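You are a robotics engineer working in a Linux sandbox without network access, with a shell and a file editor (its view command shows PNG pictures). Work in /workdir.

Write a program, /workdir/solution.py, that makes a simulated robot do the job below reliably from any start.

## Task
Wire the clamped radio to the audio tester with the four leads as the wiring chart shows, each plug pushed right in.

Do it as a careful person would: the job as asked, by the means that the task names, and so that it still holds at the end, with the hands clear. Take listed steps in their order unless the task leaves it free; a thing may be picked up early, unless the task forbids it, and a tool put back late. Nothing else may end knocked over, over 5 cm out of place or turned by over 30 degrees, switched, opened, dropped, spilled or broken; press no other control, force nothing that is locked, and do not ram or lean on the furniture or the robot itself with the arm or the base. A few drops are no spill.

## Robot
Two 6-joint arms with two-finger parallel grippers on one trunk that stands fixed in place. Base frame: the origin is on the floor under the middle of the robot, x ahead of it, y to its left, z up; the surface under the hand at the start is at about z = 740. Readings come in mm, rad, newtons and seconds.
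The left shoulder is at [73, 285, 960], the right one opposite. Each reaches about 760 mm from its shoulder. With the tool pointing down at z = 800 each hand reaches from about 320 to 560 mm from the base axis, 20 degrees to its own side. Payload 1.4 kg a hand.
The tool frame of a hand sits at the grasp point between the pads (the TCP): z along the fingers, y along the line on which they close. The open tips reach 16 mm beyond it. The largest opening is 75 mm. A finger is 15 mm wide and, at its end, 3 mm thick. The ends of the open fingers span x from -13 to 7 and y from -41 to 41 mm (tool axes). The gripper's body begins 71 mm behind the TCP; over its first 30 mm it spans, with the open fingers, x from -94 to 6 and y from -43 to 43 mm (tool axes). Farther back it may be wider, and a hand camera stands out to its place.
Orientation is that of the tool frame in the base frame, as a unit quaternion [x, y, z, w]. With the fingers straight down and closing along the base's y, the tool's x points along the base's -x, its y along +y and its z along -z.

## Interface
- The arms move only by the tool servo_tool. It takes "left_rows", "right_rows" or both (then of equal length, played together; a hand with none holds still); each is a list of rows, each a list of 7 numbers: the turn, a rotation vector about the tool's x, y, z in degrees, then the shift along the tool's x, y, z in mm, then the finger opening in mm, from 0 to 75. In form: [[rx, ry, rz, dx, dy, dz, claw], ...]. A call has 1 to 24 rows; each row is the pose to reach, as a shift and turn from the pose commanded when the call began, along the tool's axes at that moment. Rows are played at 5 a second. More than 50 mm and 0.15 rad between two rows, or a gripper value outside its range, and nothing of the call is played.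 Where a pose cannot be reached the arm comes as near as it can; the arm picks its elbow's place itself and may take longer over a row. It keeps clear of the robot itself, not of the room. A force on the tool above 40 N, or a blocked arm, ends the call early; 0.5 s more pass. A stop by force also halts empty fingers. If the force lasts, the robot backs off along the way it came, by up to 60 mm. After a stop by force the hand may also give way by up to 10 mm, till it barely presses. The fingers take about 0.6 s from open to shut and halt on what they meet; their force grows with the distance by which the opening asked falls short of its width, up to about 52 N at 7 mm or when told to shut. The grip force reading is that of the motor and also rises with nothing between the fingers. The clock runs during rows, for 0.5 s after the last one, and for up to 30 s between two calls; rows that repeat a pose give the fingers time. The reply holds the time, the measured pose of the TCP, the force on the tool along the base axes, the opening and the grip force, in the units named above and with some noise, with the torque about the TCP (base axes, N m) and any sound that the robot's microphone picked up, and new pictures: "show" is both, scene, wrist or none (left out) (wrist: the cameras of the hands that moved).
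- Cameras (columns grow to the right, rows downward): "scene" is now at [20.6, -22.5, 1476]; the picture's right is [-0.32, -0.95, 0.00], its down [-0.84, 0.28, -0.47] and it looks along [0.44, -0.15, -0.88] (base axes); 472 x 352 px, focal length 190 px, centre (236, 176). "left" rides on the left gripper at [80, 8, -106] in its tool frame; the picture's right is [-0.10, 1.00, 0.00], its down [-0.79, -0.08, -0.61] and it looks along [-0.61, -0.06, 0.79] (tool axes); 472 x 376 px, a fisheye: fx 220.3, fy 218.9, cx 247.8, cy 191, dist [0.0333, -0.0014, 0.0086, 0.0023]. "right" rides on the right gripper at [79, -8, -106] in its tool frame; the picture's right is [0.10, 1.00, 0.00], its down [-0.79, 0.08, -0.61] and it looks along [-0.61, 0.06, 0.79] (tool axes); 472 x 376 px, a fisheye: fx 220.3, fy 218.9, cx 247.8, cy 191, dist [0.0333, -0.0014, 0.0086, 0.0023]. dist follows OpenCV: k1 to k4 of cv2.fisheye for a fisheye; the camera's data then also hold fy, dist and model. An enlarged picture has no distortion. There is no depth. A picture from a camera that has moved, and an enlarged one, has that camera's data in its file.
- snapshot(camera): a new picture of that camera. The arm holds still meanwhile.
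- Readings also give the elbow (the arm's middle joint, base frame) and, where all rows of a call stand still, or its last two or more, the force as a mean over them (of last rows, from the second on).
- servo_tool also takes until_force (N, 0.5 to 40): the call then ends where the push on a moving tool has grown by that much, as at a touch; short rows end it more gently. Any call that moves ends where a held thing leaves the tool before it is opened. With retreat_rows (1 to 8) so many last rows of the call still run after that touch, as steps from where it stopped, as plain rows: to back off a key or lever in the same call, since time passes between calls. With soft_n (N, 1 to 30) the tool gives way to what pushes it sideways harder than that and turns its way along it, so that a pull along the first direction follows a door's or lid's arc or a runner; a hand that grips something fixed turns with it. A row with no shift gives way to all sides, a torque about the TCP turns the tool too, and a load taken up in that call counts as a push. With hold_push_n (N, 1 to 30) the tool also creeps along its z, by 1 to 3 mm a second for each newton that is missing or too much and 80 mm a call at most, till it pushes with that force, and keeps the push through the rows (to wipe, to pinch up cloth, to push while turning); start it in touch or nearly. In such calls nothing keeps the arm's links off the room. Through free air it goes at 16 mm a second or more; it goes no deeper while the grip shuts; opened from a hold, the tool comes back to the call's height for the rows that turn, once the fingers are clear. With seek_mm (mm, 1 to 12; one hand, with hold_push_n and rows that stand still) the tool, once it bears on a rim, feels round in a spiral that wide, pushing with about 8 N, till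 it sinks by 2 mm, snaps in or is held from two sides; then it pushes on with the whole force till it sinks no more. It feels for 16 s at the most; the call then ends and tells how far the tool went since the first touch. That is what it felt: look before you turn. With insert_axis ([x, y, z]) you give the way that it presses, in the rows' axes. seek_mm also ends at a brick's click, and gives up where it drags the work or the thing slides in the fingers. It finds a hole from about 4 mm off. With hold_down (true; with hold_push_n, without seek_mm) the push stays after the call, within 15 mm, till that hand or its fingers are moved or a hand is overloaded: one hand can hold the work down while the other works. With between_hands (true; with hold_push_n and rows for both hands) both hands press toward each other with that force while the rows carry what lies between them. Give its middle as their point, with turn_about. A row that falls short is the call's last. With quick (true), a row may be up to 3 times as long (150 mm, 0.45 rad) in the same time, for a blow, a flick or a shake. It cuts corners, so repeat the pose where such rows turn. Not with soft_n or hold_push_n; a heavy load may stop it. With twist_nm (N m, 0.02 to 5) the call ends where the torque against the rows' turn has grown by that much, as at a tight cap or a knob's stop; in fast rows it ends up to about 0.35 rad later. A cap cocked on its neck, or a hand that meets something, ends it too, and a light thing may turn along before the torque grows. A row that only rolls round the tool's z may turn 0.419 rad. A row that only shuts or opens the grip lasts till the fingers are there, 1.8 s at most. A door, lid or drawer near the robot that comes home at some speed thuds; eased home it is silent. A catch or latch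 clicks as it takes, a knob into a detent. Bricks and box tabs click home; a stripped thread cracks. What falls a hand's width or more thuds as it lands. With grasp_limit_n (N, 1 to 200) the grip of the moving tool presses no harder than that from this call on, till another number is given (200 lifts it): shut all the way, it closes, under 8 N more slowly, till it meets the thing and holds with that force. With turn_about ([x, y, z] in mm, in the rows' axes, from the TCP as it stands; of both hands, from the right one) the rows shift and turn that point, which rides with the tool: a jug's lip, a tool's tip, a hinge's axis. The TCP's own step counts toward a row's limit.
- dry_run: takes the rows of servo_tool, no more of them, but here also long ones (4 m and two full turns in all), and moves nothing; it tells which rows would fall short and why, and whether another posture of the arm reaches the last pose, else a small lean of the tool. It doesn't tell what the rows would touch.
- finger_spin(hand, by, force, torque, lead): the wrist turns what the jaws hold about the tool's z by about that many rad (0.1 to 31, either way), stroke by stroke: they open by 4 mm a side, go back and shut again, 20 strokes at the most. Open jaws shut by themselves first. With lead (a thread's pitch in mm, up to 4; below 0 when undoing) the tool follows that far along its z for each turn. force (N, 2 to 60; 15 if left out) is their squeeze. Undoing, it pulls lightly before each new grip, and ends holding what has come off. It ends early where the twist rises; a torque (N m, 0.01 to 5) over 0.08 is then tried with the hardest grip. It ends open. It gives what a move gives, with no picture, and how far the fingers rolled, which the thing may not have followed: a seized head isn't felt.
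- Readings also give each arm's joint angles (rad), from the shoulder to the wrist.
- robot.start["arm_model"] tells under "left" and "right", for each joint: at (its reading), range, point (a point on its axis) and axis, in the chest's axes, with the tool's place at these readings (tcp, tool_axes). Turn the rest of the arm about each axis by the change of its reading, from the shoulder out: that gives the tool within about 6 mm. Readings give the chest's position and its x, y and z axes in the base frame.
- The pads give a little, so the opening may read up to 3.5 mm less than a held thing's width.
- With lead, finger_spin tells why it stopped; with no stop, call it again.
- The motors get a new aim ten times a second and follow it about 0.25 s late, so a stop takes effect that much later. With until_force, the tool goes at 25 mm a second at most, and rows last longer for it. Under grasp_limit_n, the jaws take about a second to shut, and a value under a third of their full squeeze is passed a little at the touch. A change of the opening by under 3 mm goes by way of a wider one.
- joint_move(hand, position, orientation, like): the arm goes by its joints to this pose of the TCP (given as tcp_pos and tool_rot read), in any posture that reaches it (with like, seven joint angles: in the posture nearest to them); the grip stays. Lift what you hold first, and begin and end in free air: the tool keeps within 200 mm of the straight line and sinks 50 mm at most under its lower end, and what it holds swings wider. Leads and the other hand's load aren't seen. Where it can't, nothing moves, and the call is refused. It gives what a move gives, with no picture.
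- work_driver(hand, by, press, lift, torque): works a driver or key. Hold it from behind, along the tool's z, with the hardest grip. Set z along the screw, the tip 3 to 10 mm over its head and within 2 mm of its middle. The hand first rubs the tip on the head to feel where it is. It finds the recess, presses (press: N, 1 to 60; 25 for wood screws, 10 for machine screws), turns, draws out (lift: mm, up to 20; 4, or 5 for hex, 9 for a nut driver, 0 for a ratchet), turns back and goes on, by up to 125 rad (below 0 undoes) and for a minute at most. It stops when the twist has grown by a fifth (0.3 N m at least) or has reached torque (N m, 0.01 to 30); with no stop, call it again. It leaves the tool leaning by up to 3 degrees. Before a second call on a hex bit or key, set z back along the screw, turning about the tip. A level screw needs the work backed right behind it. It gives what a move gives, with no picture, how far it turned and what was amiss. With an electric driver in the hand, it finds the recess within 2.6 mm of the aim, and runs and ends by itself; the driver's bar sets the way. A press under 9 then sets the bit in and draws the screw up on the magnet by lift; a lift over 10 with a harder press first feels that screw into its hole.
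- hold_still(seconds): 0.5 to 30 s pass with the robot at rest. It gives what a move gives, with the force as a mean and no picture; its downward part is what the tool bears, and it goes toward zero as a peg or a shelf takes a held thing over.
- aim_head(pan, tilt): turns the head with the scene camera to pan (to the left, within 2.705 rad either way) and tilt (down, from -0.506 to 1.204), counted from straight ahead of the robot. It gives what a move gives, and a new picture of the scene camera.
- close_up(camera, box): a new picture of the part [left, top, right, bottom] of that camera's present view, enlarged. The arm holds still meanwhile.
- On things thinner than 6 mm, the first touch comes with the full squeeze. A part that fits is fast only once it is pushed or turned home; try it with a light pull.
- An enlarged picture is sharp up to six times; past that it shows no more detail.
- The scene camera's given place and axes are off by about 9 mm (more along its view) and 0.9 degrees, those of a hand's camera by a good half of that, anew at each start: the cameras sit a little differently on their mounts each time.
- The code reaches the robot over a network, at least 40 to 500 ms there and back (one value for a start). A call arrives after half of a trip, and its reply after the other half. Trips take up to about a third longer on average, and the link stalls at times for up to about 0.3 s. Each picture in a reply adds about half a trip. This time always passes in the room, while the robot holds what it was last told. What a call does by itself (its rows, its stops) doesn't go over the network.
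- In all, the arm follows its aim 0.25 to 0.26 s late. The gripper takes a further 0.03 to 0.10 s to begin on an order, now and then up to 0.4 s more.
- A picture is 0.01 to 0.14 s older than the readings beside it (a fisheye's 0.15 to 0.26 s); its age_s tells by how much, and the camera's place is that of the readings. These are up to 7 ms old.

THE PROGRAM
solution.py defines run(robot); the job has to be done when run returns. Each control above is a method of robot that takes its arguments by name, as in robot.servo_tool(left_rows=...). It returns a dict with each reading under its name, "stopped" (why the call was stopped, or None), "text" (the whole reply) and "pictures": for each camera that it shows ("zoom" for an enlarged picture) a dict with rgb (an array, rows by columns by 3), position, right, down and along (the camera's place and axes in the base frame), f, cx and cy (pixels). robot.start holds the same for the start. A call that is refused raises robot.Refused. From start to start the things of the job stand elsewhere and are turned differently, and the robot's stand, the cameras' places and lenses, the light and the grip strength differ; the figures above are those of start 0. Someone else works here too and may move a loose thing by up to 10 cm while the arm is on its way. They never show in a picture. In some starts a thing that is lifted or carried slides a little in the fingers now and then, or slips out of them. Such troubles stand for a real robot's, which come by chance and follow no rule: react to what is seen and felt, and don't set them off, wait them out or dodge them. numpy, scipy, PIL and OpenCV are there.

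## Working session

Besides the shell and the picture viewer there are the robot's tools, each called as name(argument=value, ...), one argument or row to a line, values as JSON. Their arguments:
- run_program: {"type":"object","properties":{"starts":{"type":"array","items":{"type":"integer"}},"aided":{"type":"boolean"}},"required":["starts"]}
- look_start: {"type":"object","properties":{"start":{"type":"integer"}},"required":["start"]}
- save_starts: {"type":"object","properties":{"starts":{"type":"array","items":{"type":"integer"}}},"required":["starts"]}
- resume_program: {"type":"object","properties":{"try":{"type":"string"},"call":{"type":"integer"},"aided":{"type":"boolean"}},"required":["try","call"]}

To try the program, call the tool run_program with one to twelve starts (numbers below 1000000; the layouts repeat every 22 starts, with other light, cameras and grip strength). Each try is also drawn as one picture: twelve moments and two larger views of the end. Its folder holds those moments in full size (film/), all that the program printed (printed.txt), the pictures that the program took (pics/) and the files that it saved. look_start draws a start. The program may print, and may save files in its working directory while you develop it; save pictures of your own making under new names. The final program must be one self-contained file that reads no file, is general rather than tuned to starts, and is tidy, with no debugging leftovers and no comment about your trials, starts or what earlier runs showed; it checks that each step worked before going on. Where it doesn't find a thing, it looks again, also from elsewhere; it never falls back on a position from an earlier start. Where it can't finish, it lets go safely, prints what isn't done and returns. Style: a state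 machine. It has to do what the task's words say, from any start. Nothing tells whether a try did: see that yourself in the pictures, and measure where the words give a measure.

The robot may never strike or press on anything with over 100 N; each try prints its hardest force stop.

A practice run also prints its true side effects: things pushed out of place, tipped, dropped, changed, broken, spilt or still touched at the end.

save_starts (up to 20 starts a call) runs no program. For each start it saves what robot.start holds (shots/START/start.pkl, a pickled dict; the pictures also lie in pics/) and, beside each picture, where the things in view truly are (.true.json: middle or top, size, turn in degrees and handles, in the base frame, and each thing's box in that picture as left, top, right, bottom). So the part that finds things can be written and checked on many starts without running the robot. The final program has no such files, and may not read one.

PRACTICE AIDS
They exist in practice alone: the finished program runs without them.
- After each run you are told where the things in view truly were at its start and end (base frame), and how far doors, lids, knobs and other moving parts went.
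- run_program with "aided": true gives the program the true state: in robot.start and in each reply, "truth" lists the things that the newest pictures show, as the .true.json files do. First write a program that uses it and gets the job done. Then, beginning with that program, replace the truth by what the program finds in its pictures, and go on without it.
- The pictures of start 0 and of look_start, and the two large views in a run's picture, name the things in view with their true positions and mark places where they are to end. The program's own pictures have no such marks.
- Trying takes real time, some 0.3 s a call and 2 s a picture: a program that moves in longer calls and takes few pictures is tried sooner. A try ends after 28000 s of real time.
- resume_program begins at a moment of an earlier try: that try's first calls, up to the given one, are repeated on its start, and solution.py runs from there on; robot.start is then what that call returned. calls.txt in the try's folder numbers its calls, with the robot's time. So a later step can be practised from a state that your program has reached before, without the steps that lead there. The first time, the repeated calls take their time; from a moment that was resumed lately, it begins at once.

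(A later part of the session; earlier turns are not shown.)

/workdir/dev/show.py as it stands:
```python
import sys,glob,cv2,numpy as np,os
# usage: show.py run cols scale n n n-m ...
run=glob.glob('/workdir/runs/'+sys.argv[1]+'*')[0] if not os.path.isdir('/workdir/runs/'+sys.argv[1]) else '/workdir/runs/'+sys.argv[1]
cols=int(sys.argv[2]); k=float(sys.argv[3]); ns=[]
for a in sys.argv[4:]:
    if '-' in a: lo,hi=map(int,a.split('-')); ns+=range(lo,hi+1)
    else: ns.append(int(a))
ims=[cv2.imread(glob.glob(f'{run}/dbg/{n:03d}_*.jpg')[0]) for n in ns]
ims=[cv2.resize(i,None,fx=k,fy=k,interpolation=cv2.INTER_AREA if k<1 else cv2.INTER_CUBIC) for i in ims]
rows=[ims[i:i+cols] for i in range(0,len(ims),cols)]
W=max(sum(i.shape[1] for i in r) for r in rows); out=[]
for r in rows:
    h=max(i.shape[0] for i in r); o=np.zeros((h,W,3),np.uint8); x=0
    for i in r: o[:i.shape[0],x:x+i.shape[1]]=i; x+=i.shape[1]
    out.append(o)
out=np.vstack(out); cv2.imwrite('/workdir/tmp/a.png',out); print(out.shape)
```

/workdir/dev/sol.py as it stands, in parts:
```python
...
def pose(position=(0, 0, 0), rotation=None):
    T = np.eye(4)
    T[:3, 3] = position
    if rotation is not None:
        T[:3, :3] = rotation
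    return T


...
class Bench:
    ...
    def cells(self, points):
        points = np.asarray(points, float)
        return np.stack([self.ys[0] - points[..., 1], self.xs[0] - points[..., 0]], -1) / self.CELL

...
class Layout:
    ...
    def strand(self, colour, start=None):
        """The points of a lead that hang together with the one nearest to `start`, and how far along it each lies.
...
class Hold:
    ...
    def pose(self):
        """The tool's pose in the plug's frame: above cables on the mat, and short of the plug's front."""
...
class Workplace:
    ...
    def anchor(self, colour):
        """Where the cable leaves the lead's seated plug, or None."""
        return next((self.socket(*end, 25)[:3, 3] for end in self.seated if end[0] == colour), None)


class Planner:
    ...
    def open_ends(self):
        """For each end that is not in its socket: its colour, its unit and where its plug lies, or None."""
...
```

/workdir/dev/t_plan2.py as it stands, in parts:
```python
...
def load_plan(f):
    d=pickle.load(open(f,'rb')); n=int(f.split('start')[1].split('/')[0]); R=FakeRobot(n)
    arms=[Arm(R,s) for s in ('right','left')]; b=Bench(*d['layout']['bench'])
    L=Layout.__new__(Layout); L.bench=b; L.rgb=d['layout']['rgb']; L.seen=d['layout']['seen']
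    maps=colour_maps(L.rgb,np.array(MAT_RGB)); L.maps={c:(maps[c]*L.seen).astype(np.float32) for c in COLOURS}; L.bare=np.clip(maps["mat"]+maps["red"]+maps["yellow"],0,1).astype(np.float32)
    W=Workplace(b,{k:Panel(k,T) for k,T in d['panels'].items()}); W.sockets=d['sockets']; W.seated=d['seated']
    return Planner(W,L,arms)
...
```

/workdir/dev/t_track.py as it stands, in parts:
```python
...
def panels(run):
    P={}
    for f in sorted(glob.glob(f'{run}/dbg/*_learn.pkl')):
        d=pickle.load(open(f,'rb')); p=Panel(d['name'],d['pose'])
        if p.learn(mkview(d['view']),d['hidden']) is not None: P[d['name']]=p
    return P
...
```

```bash
cd /workdir; python3 dev/t_plan2.py 020_start58 93; python3 dev/t_plan2.py 020_start48 77; python3 dev/t_plan2.py 020_start69 142; bash dev/brief.sh 020; cat dev/hook.py | head -150; python3 dev/show.py 020_start58 2 1.2 93
```

```text
93 None face 445 0.2s
77 None face 449 1.2s
142 Job 22.4 black radio left at [517. 190.] 30 lean 20 roll -21 face 442 0.2s
== 020_start48
26.3 [4] white right -> radio lean 35 roll -21 at [421.2 -92.2] 84 |bbb shut 17.9 10.5 h...E.P*. OK
81.4 [14] white right -> tester lean 35 roll 0 at [ 349.2 -330.7] -60 |bbb h...E.P*. OK
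130.7 [24] yellow right -> tester lean 35 roll 0 at [ 319.2 -371.2] -90 |bbb h...E.P*. OK
180.6 [34] yellow right -> radio lean 35 roll 0 at [325.2  21.8] 78 |bbb h...E.P*. OK
234.6 [44] red right -> tester lean 35 roll 0 at [ 311.7 -519.7] -84 |bbb h...E.P*. OK
284.1 [54] red right -> radio lean 35 roll 0 at [292.2 -14.2] 90 |bbb h...E.P*. OK
339.6 [64] black left -> radio lean 30 roll -21 at [671.7 137.3] 30 |bbbbb shut 17.3 10.3 h...E.P*. OK
400.8 [77] None |
400.8 END seated 7 rounds 8 calls 244 pics 102 real 895 cpu 49
== 020_start58
24.0 [4] white right -> radio lean 20 roll -21 at [410.6 150.9] 90 |bbbbb shut 17.0 11.1 h....E.P*. OK
74.3 [17] white right -> tester lean 45 roll 0 at [ 412.1 -194.1] -42 |bbb h...E.P*. OK
114.6 [27] yellow right -> radio lean 35 roll 0 at [359.6 153.9] 78 |bbb h.....E.P.*. OK
167.4 [40] yellow left -> tester RELAY lean 40 roll 0 spot [ 339.1 -195.1] -74 at [ 263.6 -267.6] -114 |bbb laid
205.7 [45] yellow right -> tester lean 35 roll 0 at [ 335.6 -209.1] -54 |bbb h...E.P*. OK
246.2 [55] red right -> tester lean 35 roll 0 at [ 305.6 -405.6] -84 |bbb h...E.P*. OK
287.1 [65] red right -> radio lean 35 roll 0 at [268.1 105.9] 108 |bbbb h......E.P*. OK
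339.2 [79] tug black left [517.6 228.6] by [-141.    51.3] | shut 3.0 7.7
365.0 [81] black left -> radio lean 35 roll -7 at [532.1 207.9] 6 |bbbbb h...E.P*. OK
411.1 [93] None |
411.1 END seated 7 rounds 10 calls 296 pics 125 real 1055 cpu 61
== 020_start67
18.3 [4] white right -> radio lean 30 roll -14 at [401.7 132.6] 90 |bbb shut 16.3 6.9 h....E.P*. OK
62.0 [15] white right -> tester lean 35 roll 0 at [ 398.7 -207.9] -48 |bbb h...E.P*. OK
99.1 [25] yellow right -> tester lean 30 roll 0 at [ 346.2 -296.4] -96 |bbb h...E.P*. OK
137.8 [35] yellow right -> radio lean 35 roll 0 at [326.7 125.1] 90 |bbb h.....E.P*. OK
182.0 [47] red right -> tester lean 35 roll 0 at [ 346.2 -389.4] -78 |bbb h...E.P*. OK
219.6 [57] red right -> radio lean 35 roll 0 at [280.2 113.1] 90 |bbb h....E.P*. OK
263.9 [68] black left -> radio lean 35 roll 7 at [446.7 263.1] -30 |bbb h...E.P.*. OK
311.6 [80] black right -> tester lean 35 roll 21 at [421.2 210.6] -18 |bbbbbb h...E.P.* [stop]. OK b1.0 b1.0 y1.0 y1.0 r1.0 r1.0 w1.0 w1.0
361.1 END seated 8 rounds 9 calls 287 pics 123 real 942 cpu 52
== 020_start69
17.9 [4] red right -> tester lean 35 roll 21 at [ 414.7 -331. ] -90 |bbbbb shut 17.3 10.6 h...E.P*. OK
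61.1 [16] red right -> radio lean 25 roll -21 at [389.2 167. ] 96 |bbbbb shut 16.8 9.4 h.....E.P*. OK
110.2 [30] yellow right -> radio lean 40 roll -21 at [420.7  12.5] 48 |bbb shut 17.2 10.1 h.....E.P.*. OK
159.4 [43] yellow right -> tester lean 35 roll 0 at [ 392.2 -359.5] -78 |bbb h...E.P*. OK
198.8 [53] white right -> radio lean 35 roll 0 at [371.2  62. ] 90 |bbbb h.....E.P*. OK
246.4 [66] white right -> tester lean 35 roll 0 at [ 344.2 -224.5] -66 |bbbbb h...E.P.< h...E.P.< h...E.P.< !!back_off the plug does not go in
323.6 [90] white right -> tester lean 25 roll 0 at [ 357.7 -143.5] 0 |bbb H !!carry the plug is not seen in the fingers
353.9 [95] white right -> tester lean 25 roll 0 at [ 357.7 -148. ] 0 |bbB h...E.P.* [stop]. OK
395.1 [106] black left -> radio lean 35 roll 7 at [677.2 248. ] -24 |b replanned None 
414.0 [109] black left -> radio lean 35 roll 7 at [677.2 248. ] -24 |bBBb [stop] !!grasp stopped in row 2 (left hand): the force on the to
436.2 [114] black left -> tester RELAY lean 35 roll -7 spot [ 288.7 -253. ] -74 at [648.7 195.5] -24 |bBbbb shut 0.0 21.2 !!grasp the fingers did not shut on the plug alone
463.2 [120] tug black left [567.2 235.5] by [-150.    0.] | shut 3.2 6.6
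488.9 [122] black left -> tester RELAY lean 35 roll 0 spot [ 288.7 -253. ] -74 at [506.2 210.5] -12 |bbb laid
523.5 [126] black right -> tester lean 35 roll 0 at [ 296.2 -233.5] -72 |bbbb h...E.< h...E.P*. OK
580.0 [142] None |
580.0 [143] black left -> radio lean 20 roll -21 at [516.7 189.5] 30 |bbbbb shut 16.8 13.8 h !!carry the plug sits too far back in the fingers
619.2 [150] black right -> radio RELAY lean 10 roll 0 spot [ 354.7 -328. ] 0 at [324.7  89. ] 0 |bbb laid
649.8 [154] black right -> radio lean 30 roll 0 at [ 368.2 -331. ] -12 |bbb h....E.P*. OK y1.0 w1.0 r1.0 b1.0 y1.0 w1.0 b1.0 r0.97
692.9 END seated 8 rounds 24 calls 519 pics 214 real 2024 cpu 116
# ================= development hooks =================
import os, pickle, time, traceback, sys
np.set_printoptions(precision=1, suppress=True, linewidth=220)
DBG = {'n': 0, 't': 0.0, 'truth': None, 'state': '', 'W': None, 'reply': None, 'pic': None}
os.makedirs('dbg', exist_ok=True)
LOG = open('log.txt', 'w', buffering=1)
def log(*a): print(f"{DBG['t']:6.1f}", *a, file=LOG)
def _six(T): return np.r_[T[:3, 3], np.degrees(turn_of(T[:3, :3]))]
def _dots(im, px, col, r=0.9):
    for u in np.asarray(px).reshape(-1, 2):
        if np.abs(u).max() < 5000: cv2.circle(im, tuple(int(x) for x in np.round(u * 16)), int(r * 16), col, -1, cv2.LINE_AA, 4)
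def _save(tag, im, text='', **data):
    DBG['n'] += 1; name = f"dbg/{DBG['n']:03d}_{tag}"
    im = im.copy(); cv2.putText(im, f"{DBG['n']} {tag} {text}", (3, 13), 0, 0.42, (0, 255, 255), 1, cv2.LINE_AA)
    cv2.imwrite(name + '.jpg', im[:, :, ::-1], [cv2.IMWRITE_JPEG_QUALITY, 88])
    if data: pickle.dump(data, open(name + '.pkl', 'wb'))
    return DBG['n']
def _vd(v): return {k: x for k, x in v.__dict__.items() if k != 'image'}
def _wrap(cls, name, after):
    f = getattr(cls, name)
    def g(self, *a, **k):
        r = f(self, *a, **k)
        try: after(self, r, *a, **k)
        except Exception: log('HOOK', traceback.format_exc())
        return r
    setattr(cls, name, g)
def _true(colour, p):
    ts = [t for t in DBG['truth'] or [] if t['name'] == colour + ' plug']
    if not ts: return ''
    t = min(ts, key=lambda t: norm(np.array(t['centre']) - p)); return "true %d %d %d yaw %d tilt %d" % (*t['centre'], (t['yaw'] + 270) % 360 - 180, t['tilt'])
def _plug(tag):
    def after(self, T, guess, *a):
        im = self.view.rgb.copy(); job = DBG['W'].job; X = T if T is not None else getattr(self, 'last', T)
        if X is not None:
            _dots(im, self.view.project(place(X, self.outline(X)[0][::2])), (255, 0, 255) if T is not None else (255, 0, 0))
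            _dots(im, self.view.project(place(X, [[15 + PIN_LENGTH[job.colour], 0, 0]])), (0, 255, 255), 2)
        n = _save(tag, im, f'{self.quality[0]:.2f} {self.quality[1]:.2f}', view=_vd(self.view), guess=guess, T=T, tool=job.arm.tool, colour=job.colour, gap=job.arm.gap, args=a)
        if X is not None:
            rel = _six(inv(job.arm.tool @ inv(job.hold.pose)) @ X)
            log(f'  [{n}] {tag} {"" if T is not None else "NONE"} q {self.quality[0]:.2f} {self.quality[1]:.2f} at {X[:3, 3]} {np.degrees(heading(X)):.0f} rel {rel}', _six(inv(guess) @ X)[[0, 2]] if tag == 'hand' else '', _true(job.colour, X[:3, 3]))
    return after
_wrap(PlugFinder, 'fit', lambda self, r, *a: setattr(self, 'last', r[0]))
_wrap(PlugFinder, 'on_bench', _plug('bench')); _wrap(PlugFinder, 'in_hand', _plug('hand'))
def _learn(self, T, view, hidden):
    im = view.rgb.copy(); im[hidden > 0] //= 2
    if T is not None: _dots(im, view.project(place(T, np.r_[self.rim, SOCKETS])), (255, 0, 255))
    n = _save('learn', im, view=_vd(view), hidden=hidden, pose=self.pose, name=self.name, T=T)
    log(f'  [{n}] learn', self.name, np.round(getattr(self, 'quality', 0), 2).tolist(), None if T is None else _six(T), 'guess', _six(self.pose))
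_wrap(Panel, 'learn', _learn)
MOVES = []
_glide = Arm.glide
def glide(self, poses, *a, **k):
    rec = dict(state=DBG['state'], side=self.side, n=DBG['n'], t=DBG['t'], q0=self.joints, unsure=self.unsure, dist=apart(self.aim, poses[-1])[0])
    _glide(self, poses, *a, **k)
    rec.update(q=self.joints, lag=self.turns(self.tool, poses[-1]), model=self.lag, err=self.tool[:3, 3] - poses[-1][:3, 3]); MOVES.append(rec); pickle.dump(MOVES, open('dbg/moves.pkl', 'wb'))
Arm.glide = glide
_look = Arm.look
def look(self, points):
    DBG['view'] = _look(self, points); return DBG['view']
Arm.look = look
_find_cable = Wiring.find_cable
def find_cable(self, pinch):
    r = None
    try:
        r = _find_cable(self, pinch); return r
    finally:
        v = DBG['view']; im = v.rgb.copy(); _dots(im, v.project(place(pinch, [[0, 0, 14]])), (255, 0, 0), 2)
        if r is not None: _dots(im, v.project(place(r, [[x, 0, 14] for x in (-8, 0, 8)])), (255, 0, 255), 2)
        n = _save('cable', im, view=_vd(v), pinch=pinch, tool=self.job.arm.tool); log(f'  [{n}] cable', None if r is None else _six(inv(pinch) @ r))
Wiring.find_cable = find_cable
_wrap(Wiring, 'presence', lambda self, r, c, n: log('  presence', c, n, round(float(r), 2)))
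_wrap(Wiring, 'lift', lambda self, r, arm, plug: log('  gap', arm.gap))
_wrap(Planner, 'job', lambda self, r, c, n, p, arms: len(arms) == 1 and log('  replanned', r and (np.degrees([r.hold.lean, r.hold.roll]), r.spot is not None)))
_wrap(Arm, 'grip', lambda self, r, o, **k: o < 5 and log('  shut', self.gap, DBG['reply'][self.side + '_grasp_force']))
_wrap(Panel, 'track', lambda self, T, view, hidden, guess, reach: DBG.update(track=(self, T, view, hidden, guess, reach)))
def _sight(self, ok, *a):
    P, T, view, hidden, guess, reach = DBG['track']; im = view.rgb.copy(); arm = self.job.arm; X = arm.tool @ self.grip
    cv2.drawContours(im, cv2.findContours(hidden, cv2.RETR_LIST, cv2.CHAIN_APPROX_NONE)[0], -1, (0, 120, 255), 1)
    if T is not None: _dots(im, view.project(place(T, P.rim)), (255, 0, 255)); _dots(im, view.project(place(T, SOCKETS)), (255, 128, 0), 1.6)
    _dots(im, view.project(place(X, PlugFinder(view, self.job.colour).outline(X)[0][::2])), (0, 255, 0))
    _dots(im, view.project(place(X, [[15 + PIN_LENGTH[self.job.colour], 0, 0]])), (0, 255, 255), 1.6)
    n = _save('sight', im, f"{DBG['state']} {self.miss if T is not None else 'NONE'}", view=_vd(view), hidden=hidden, guess=guess, reach=reach, name=P.name, T=T, tool=arm.tool, grip=self.grip, colour=self.job.colour, gap=arm.gap)
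    if T is None: log(f'  [{n}] sight NONE', np.round(getattr(P, 'quality', 0), 2).tolist())
    else: log(f'  [{n}] miss', self.miss, 'tilt', _six(inv(T) @ X)[3:], 'q', *[int(x) for x in P.quality], _true(self.job.colour, X[:3, 3]))
_wrap(Wiring, 'sight', _sight)
def _choose(self, job):
    L = self.layout; b = L.bench; im = L.rgb.copy(); im[~L.seen] = im[~L.seen] * 0.6
    for c in COLOURS:
        for sc, T in self.loose[c]:
            a, e = b.cells(place(T, [[0, 0, 0], [30, 0, 0]])).astype(int); cv2.arrowedLine(im, tuple(map(int, a)), tuple(map(int, e)), (255, 0, 255), 1)
            cv2.putText(im, f'{sc:.2f}', (int(a[0]) - 10, int(a[1]) - 9), 0, 0.33, (0, 0, 255), 1)
    pt = lambda T: tuple(int(x) for x in b.cells(T[:3, 3])); text = 'None'
    if isinstance(job, Job):
        cv2.circle(im, pt(job.plug), 16, (0, 255, 255), 1); h = job.hold
        if job.spot is not None: cv2.circle(im, pt(job.spot), 8, (0, 0, 255), 1)
        text = f'{job.colour} {job.arm.side} -> {job.unit}{"" if job.spot is None else " RELAY"} cost {job.cost:.1f} lean {np.degrees(h.lean):.0f} roll {np.degrees(h.roll):.0f}{" back" * h.backward}' + ('' if job.spot is None else f' spot {job.spot[:2, 3]} {np.degrees(heading(job.spot)):.0f}')
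        extra = f'at {job.plug[:2, 3]} {np.degrees(heading(job.plug)):.0f} ' + _true(job.colour, job.plug[:3, 3])
    elif job:
        cv2.arrowedLine(im, pt(job.pinch), pt(shifted(job.pinch, job.pull)), (0, 255, 255), 1); text = f'tug {job.colour} {job.arm.side}'; extra = f'{job.pinch[:2, 3]} by {job.pull[:2]}'
    else: extra = ''
    n = _save('layout', im, text, layout=dict(rgb=L.rgb, seen=L.seen, bench=(b.front, b.back, b.right, b.left)), panels={k: p.pose for k, p in self.work.panels.items()}, seated=set(self.work.seated), sockets=self.work.sockets, failures=dict(self.work.failures))
    log(f'[{n}] JOB', text, extra)
_wrap(Planner, 'choose', _choose)
_camera_offset = camera_offset
def camera_offset(view, tool, gap):
    r = _camera_offset(view, tool, gap); n = _save('tips', view.rgb, view=_vd(view), tool=tool, gap=gap); log(f'  [{n}] offset', r); return r
for _s in State:
    if _s is not State.DONE:
        def _mk(name, f):
            def g(self):
                DBG['state'] = name
                if name not in ('choose', 'line_up', 'carry', 'grasp', 'approach'): log(name.upper())
                try: return f(self)
                except Exception as e: log('!!', name, type(e).__name__, str(e)[:160]); raise
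            return g
        setattr(Wiring, _s.name.lower(), _mk(_s.name.lower(), getattr(Wiring, _s.name.lower())))
class _Robot:
    def __init__(self, robot): self._r = robot; self.start = robot.start; self.Refused = robot.Refused; self.calls = self.pics = 0
    def __getattr__(self, name):
        def call(**k):
            r = getattr(self._r, name)(**k); self.calls += 1; self.pics += len(r.get('pictures') or ())
            DBG['t'] = r.get('t', DBG['t']); DBG['reply'] = r
            if r.get('truth') is not None and r.get('pictures'): DBG['truth'] = r['truth']
            if r.get('heard'): log('  heard', r['heard'])
            if r.get('stopped'): log('  stopped', r['stopped'][8:75])
            x = [l for l in r.get('text', '').split('\n') if 'short' in l or 'reach' in l or 'clear' in l]
            if x: log('  note', x[0][:160])
            return r
        return call
def run(robot):
    R = _Robot(robot); W = DBG['W'] = Wiring(R); t0 = time.time(); c0 = time.process_time()
    try: W.run()
    except Exception: log(traceback.format_exc()); raise
    finally:
        if W.work: pickle.dump({k: p.__dict__ for k, p in W.work.panels.items()}, open('dbg/panels.pkl', 'wb'))
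        log('END seated', len(W.work.seated) if W.work else None, 'rounds', W.rounds, 'calls', R.calls, 'pics', R.pics, f'real {time.time() - t0:.0f} cpu {time.process_time() - c0:.0f}')
(512, 708, 3)
```

View /workdir/tmp/a.png

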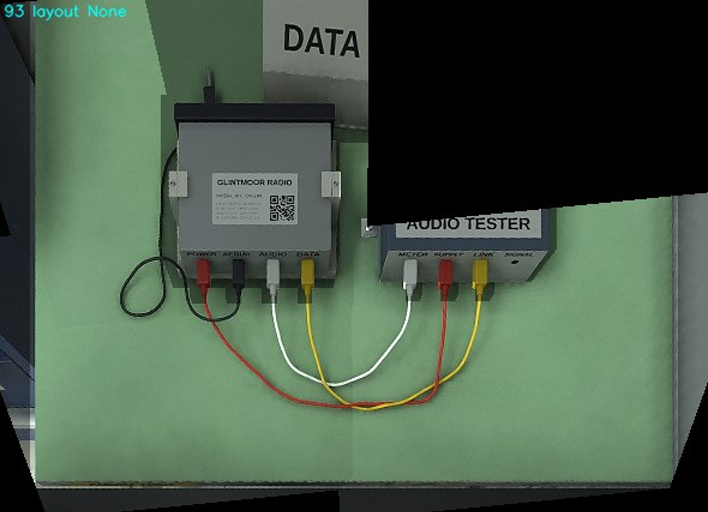

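```bash
cd /workdir; cat > dev/t_tug.py <<'EOF'
import sys; sys.path.insert(0,'/workdir/dev')
from t_plan2 import *
run=glob.glob('/workdir/runs/'+sys.argv[1]+'*')[0]
P=load_plan(f'{run}/dbg/{int(sys.argv[2]):03d}_layout.pkl')
print(list((c,n,None if p is None else p[:2,3].round()) for c,n,p in P.open_ends()))
a=P.work.anchor('black'); print('anchor',a, 'bench',P.work.bench.front,P.work.bench.left, P.work.panels['radio'].pose[:3,3])
pts,al=P.layout.strand('black',a); print(len(pts), al.max() if len(al) else None, pts[al.argmax()] if len(al) else None)
im=P.layout.rgb.copy(); im[~P.layout.seen]//=2
for p,x in zip(pts,al):
    c=P.layout.bench.cells(p).astype(int); im[c[1],c[0]]=(255,int(min(255,x/1.5)),0)
cv2.imwrite('tmp/a.png',cv2.resize(im[:,:330,::-1],None,fx=2.2,fy=2.2))
EOF
python3 dev/t_tug.py 020_start58 93; cp tmp/a.png tmp/b.png; python3 dev/t_tug.py 020_start48 77; python3 -c "
import cv2,numpy as np
a,b=cv2.imread('tmp/a.png'),cv2.imread('tmp/b.png'); h=min(a.shape[0],b.shape[0]); cv2.imwrite('tmp/a.png',np.hstack([b[:h],a[:h]]))"
```

```text
[('black', 'tester', None)]
anchor [405.17  69.14 786.  ] bench 196.09221455362206 323.89415240269886 [445.14  48.09 786.  ]
141 84.0 [436.09 132.89 747.5 ]
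[('black', 'tester', array([703.,  88.]))]
anchor [409.39 -39.07 786.  ] bench 196.2089489950459 226.30947600553247 [449.15 -60.52 786.  ]
434 159.0 [388.21  93.81 747.5 ]
```

View /workdir/tmp/a.png

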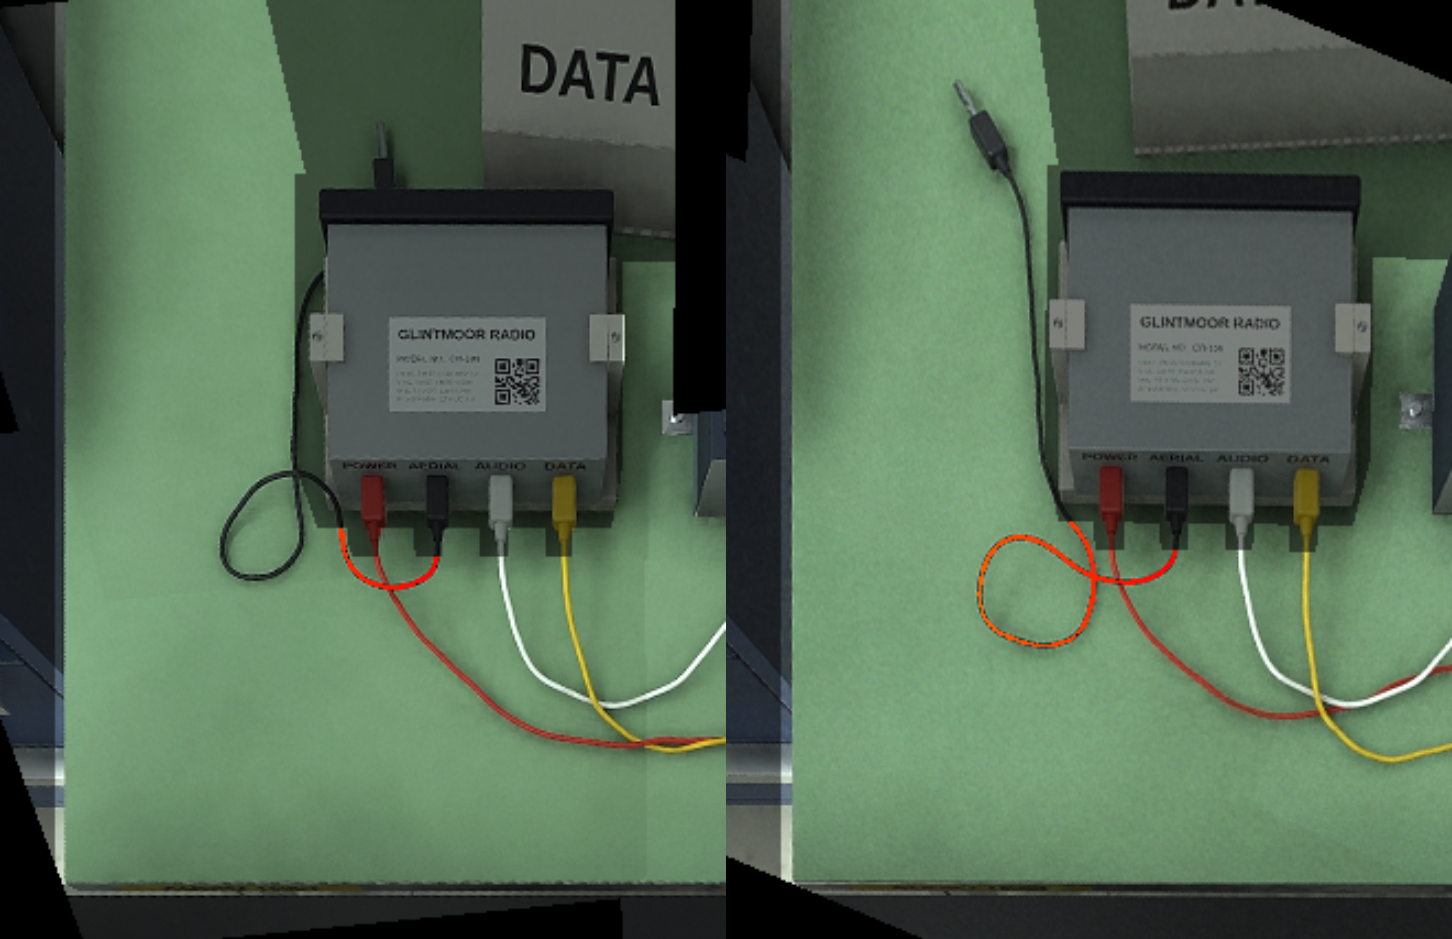

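```bash
cd /workdir; python3 - <<'EOF'
import cv2,numpy as np,glob
ims=[]
for r,n in (('020_start58',79),('020_start58',81),('020_start48',64),('020_start69',106),('020_start69',122),('020_start69',126),('020_start69',142),('020_start67',68)):
    f=glob.glob(f'runs/{r}*/dbg/{n:03d}_layout.jpg')[0]; im=cv2.imread(f)[:,:340]; im=cv2.resize(im,(340,430)); ims.append(im)
cv2.imwrite('tmp/a.png',np.vstack([np.hstack(ims[:4]),np.hstack(ims[4:])]))
EOF
```

```text
(no output)
```

View /workdir/tmp/a.png

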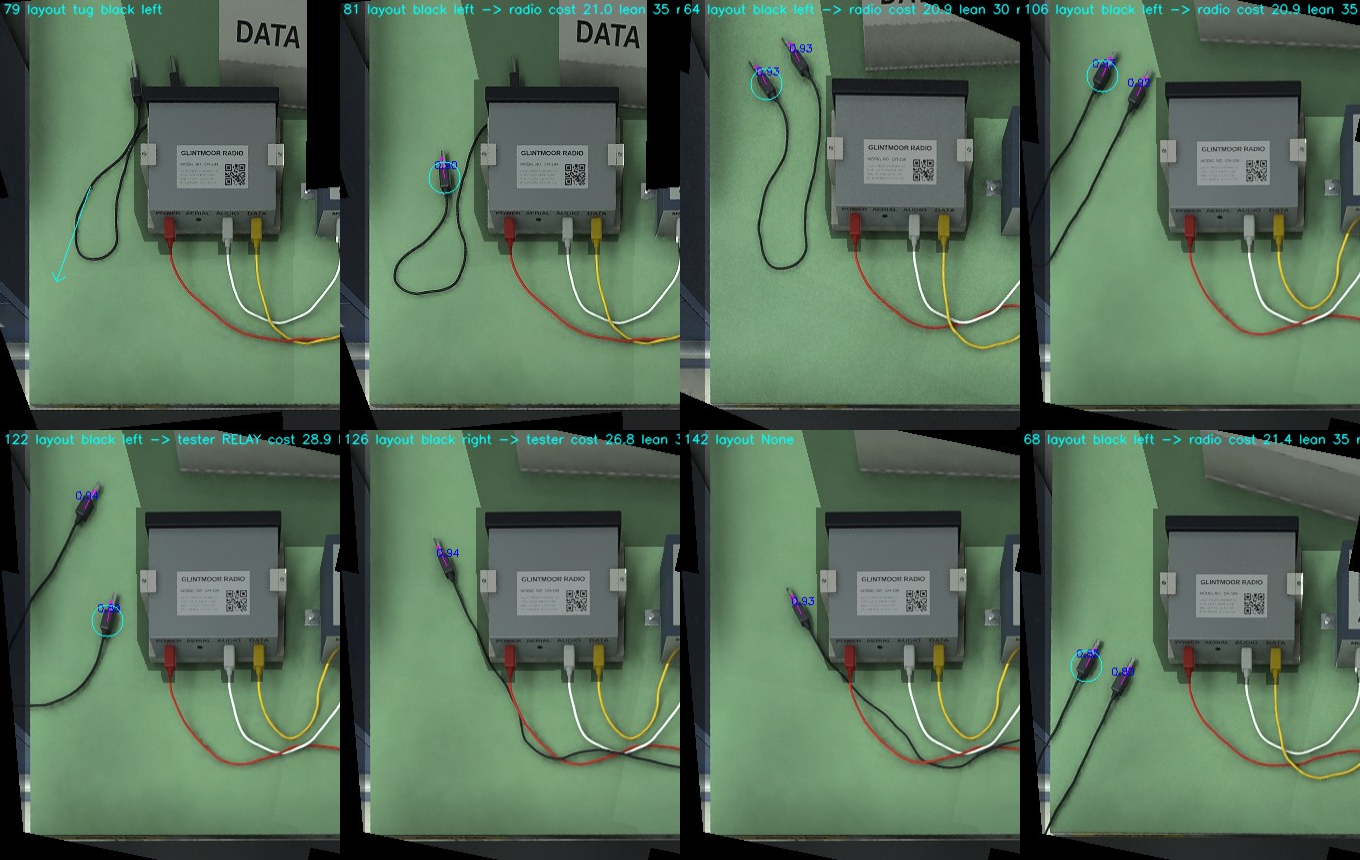

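```bash
cd /workdir; awk '$1>240 && $1<396' runs/020_start69*/log.txt | cut -c1-190; python3 dev/show.py 020_start69 4 0.8 71 72 75 76 77 78 81 82 83 93 94 99
```

```text
 246.4 [66] JOB white right -> tester cost 10.2 lean 35 roll 0 at [ 344.2 -224.5] -66 true 351 -231 747 yaw -64 tilt 90
 254.8   [67] bench  q 0.66 0.73 at [ 348.8 -217.9  745.6] -66 rel [ -2.2   3.3 -64.9   0.6   2.4  -0.5]  true 351 -231 747 yaw -64 tilt 90
 256.6   [68] bench  q 0.84 0.60 at [ 346.8 -219.1  745.5] -66 rel [ -0.4  -2.  -17.4   2.4   2.7   0.6]  true 351 -231 747 yaw -64 tilt 90
 257.9   [69] bench  q 0.76 0.50 at [ 348.5 -218.4  745.5] -66 rel [-1.5 -6.1 -3.8  0.7  3.4 -0.4]  true 354 -230 748 yaw -65 tilt 90
 259.4   [70] bench  q 0.76 0.65 at [ 347.  -220.3  746.1] -67 rel [  0.6   0.1 -16.9   3.    2.4  -1.4]  true 351 -231 747 yaw -66 tilt 90
 260.9   [71] bench  q 0.79 0.52 at [ 346.7 -221.5  744.9] -67 rel [ 1.6 -3.2 -0.7  2.1  2.3  0. ]  true 351 -231 747 yaw -66 tilt 90
 263.1   shut 14.5 13.0
 266.2   gap 13.9
 268.6   [72] hand  q 0.36 0.74 at [ 345.8 -147.   816.1] -1 rel [-0.1  0.  -6.2  0.   2.3  0. ] [-1.5 -5.6] true 356 -155 819 yaw -1 tilt 62
 270.4   [73] miss [-31.7   0.3  -5. ] tilt [-2.2  0.8  1.1] q 26 26 18 18 true 394 -147 790 yaw 0 tilt 88
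 272.3   [74] miss [-18.    1.6  -1. ] tilt [0.1 0.3 0.6] q 28 28 27 27 true 408 -145 793 yaw 0 tilt 88
 273.8   [75] miss [-9.3  0.1 -0.2] tilt [-0.1  0.3  0.3] q 29 29 36 36 true 417 -146 794 yaw -1 tilt 88
 273.8 ENTER
 276.6   [76] miss [-1.  -0.7 -0.8] tilt [-0.2  1.1  0.3] q 26 26 43 44 true 425 -147 793 yaw -1 tilt 87
 276.6 PUSH
 280.5   [77] miss [-1.1 -1.1 -3.6] tilt [-0.5  2.6  0.5] q 27 27 45 45 true 425 -148 791 yaw -1 tilt 86
 280.5 BACK_OFF
 283.9   [78] hand  q 0.42 0.71 at [ 348.9 -146.8  821.3] -1 rel [-0.1  0.  -6.2  0.   2.3  0. ] [-0. -0.] true 359 -154 824 yaw 0 tilt 62
 285.7   [79] miss [-28.6  -0.6  -4.6] tilt [-2. -0.  1.] q 26 26 28 30 true 396 -148 789 yaw 0 tilt 89
 287.6   [80] miss [-19.7  -0.4   1.2] tilt [-0.3 -0.3  0.5] q 21 21 36 36 true 406 -147 795 yaw -1 tilt 88
 289.4   [81] miss [-8.8  0.1  0.7] tilt [0.1 0.5 0.2] q 21 21 45 46 true 418 -147 795 yaw -1 tilt 88
 289.4 ENTER
 292.1   [82] miss [-1.5 -2.2 -0.9] tilt [-0.6  1.4 -0. ] q 21 21 35 35 true 425 -148 793 yaw -1 tilt 87
 292.1 PUSH
 295.8   [83] miss [-1.4 -2.9 -6.4] tilt [-0.8  2.8  0.4] q 23 23 35 35 true 425 -149 788 yaw -1 tilt 86
 295.8 BACK_OFF
 299.2   [84] hand  q 0.40 0.78 at [ 348.6 -146.5  822.2] -0 rel [-0.1 -0.2 -6.3 -0.   2.3 -0. ] [-0.  -0.1] true 358 -153 825 yaw 0 tilt 62
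 300.9   [85] miss [-28.7  -0.4  -4.7] tilt [-2.3  0.1  0.6] q 26 26 26 27 true 397 -146 790 yaw 0 tilt 88
 302.9   [86] miss [-15.9   4.2  -0.5] tilt [ 0.2 -0.5  0.7] q 21 21 47 47 true 411 -144 793 yaw -1 tilt 89
 304.4   [87] miss [-6.5 -0.7 -1.8] tilt [0.2 0.1 0.1] q 22 22 40 40 true 420 -147 792 yaw -1 tilt 88
 304.4 ENTER
 307.0   [88] miss [-1.2 -1.7 -4.3] tilt [-0.4  1.4 -0. ] q 21 21 32 33 true 425 -148 790 yaw -1 tilt 87
 307.0 PUSH
 310.7   [89] miss [ 6.2 -0.2 -6.8] tilt [-0.1  1.4  0. ] q 22 22 41 41 true 433 -147 787 yaw -1 tilt 87
 310.7 BACK_OFF
 312.6 !! back_off Interrupted the plug does not go in
 312.6 RECOVER
 316.9   stopped in row 9 (right hand): the force on the tool changed by as much as 
 323.6 [90] JOB white right -> tester cost 8.5 lean 25 roll 0 at [ 357.7 -143.5] 0 true 363 -147 749 yaw 2 tilt 90
 333.2   [91] bench  q 0.47 0.90 at [ 358.3 -138.4  753.4] -3 rel [ -3.2   2.6 -57.8   0.6   0.9  -2.9]  true 363 -147 749 yaw 2 tilt 90
 335.0   [92] bench  q 0.65 0.85 at [ 354.1 -138.4  754. ] -3 rel [ -3.8   0.1 -17.   -0.8   0.3  -0.7]  true 363 -147 749 yaw 2 tilt 90
 336.3   [93] bench  q 0.58 0.74 at [ 353.7 -139.2  753.8] -4 rel [-1.8 -1.2 -1.3 -1.2  1.1 -0.7]  true 363 -147 749 yaw 2 tilt 90
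 338.6   shut 14.3 13.6
 341.6   gap 13.8
 342.8   [94] hand NONE q 0.39 0.53 at [ 352.4 -143.2  820.3] -0 rel [ 1.6 -0.2 -3.1  0.   1.   0. ] [ 3.4 -1.7] true 358 -149 817 yaw 1 tilt 71
 342.8 !! carry Interrupted the plug is not seen in the fingers
 342.8 RECOVER
 347.2   stopped in row 6 (right hand): the force on the tool changed by as much as 
 353.9 [95] JOB white right -> tester cost 8.4 lean 25 roll 0 at [ 357.7 -148. ] 0 true 363 -153 749 yaw 1 tilt 90
 362.7   [96] bench  q 0.44 0.85 at [ 356.3 -144.6  753.7] -5 rel [ -2.1   0.7 -56.   -1.1   0.   -4.7]  true 363 -153 749 yaw 1 tilt 90
 364.5   [97] bench  q 0.55 0.81 at [ 351.7 -144.   756. ] -5 rel [ -3.5   1.3 -15.8  -1.7  -0.1  -0.1]  true 363 -153 749 yaw 1 tilt 90
 365.8   [98] bench NONE q 0.49 0.64 at [ 349.7 -144.7  755.7] -5 rel [-2.   0.6 -0.4 -2.6  0.6 -0.3]  true 363 -153 749 yaw 1 tilt 90
 367.9   shut 14.3 12.4
 370.9   gap 13.8
 372.1   [99] hand  q 0.66 0.81 at [ 352.8 -142.7  816.6] 0 rel [ 4.2  0.1 -4.6  0.   0.1  0. ] [ 4.2 -4.5] true 359 -148 813 yaw 1 tilt 70
 373.6   [100] miss [-31.   -4.7  -5.4] tilt [-2.7  3.4  1.3] q 23 23 21 21 true 394 -152 778 yaw 2 tilt 89
 375.5   [101] miss [-17.8   0.5  -0.8] tilt [-0.3 -0.1  0.2] q 25 25 43 43 true 409 -146 783 yaw 0 tilt 92
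 377.3   [102] miss [-7.9  0.2  0.1] tilt [-0.2 -0.1 -0.1] q 26 26 45 45 true 419 -146 784 yaw 0 tilt 92
 377.3 ENTER
 380.0   [103] miss [ 2.5 -0.8  0.7] tilt [-0.   0.3  0.2] q 26 26 48 48 true 429 -147 785 yaw 0 tilt 91
 380.0 PUSH
 384.1   [104] miss [ 9.8 -0.5  1.4] tilt [-0.2  0.4  0.2] q 28 28 49 49 true 436 -147 786 yaw 0 tilt 90
 387.4   heard snap
 387.4   stopped in row 11 (right hand): the arm was blocked; the commanded pose is 
 387.4   [105] miss [ 8.8 -1.2  1.7] tilt [0.1 3.4 0.1] q 27 27 50 50 true 435 -147 787 yaw 0 tilt 87
 387.4 RELEASE
 395.1 [106] JOB black left -> radio cost 20.9 lean 35 roll 7 at [677.2 248. ] -24 true 695 237 747 yaw -29 tilt 90
(1134, 1512, 3)
```

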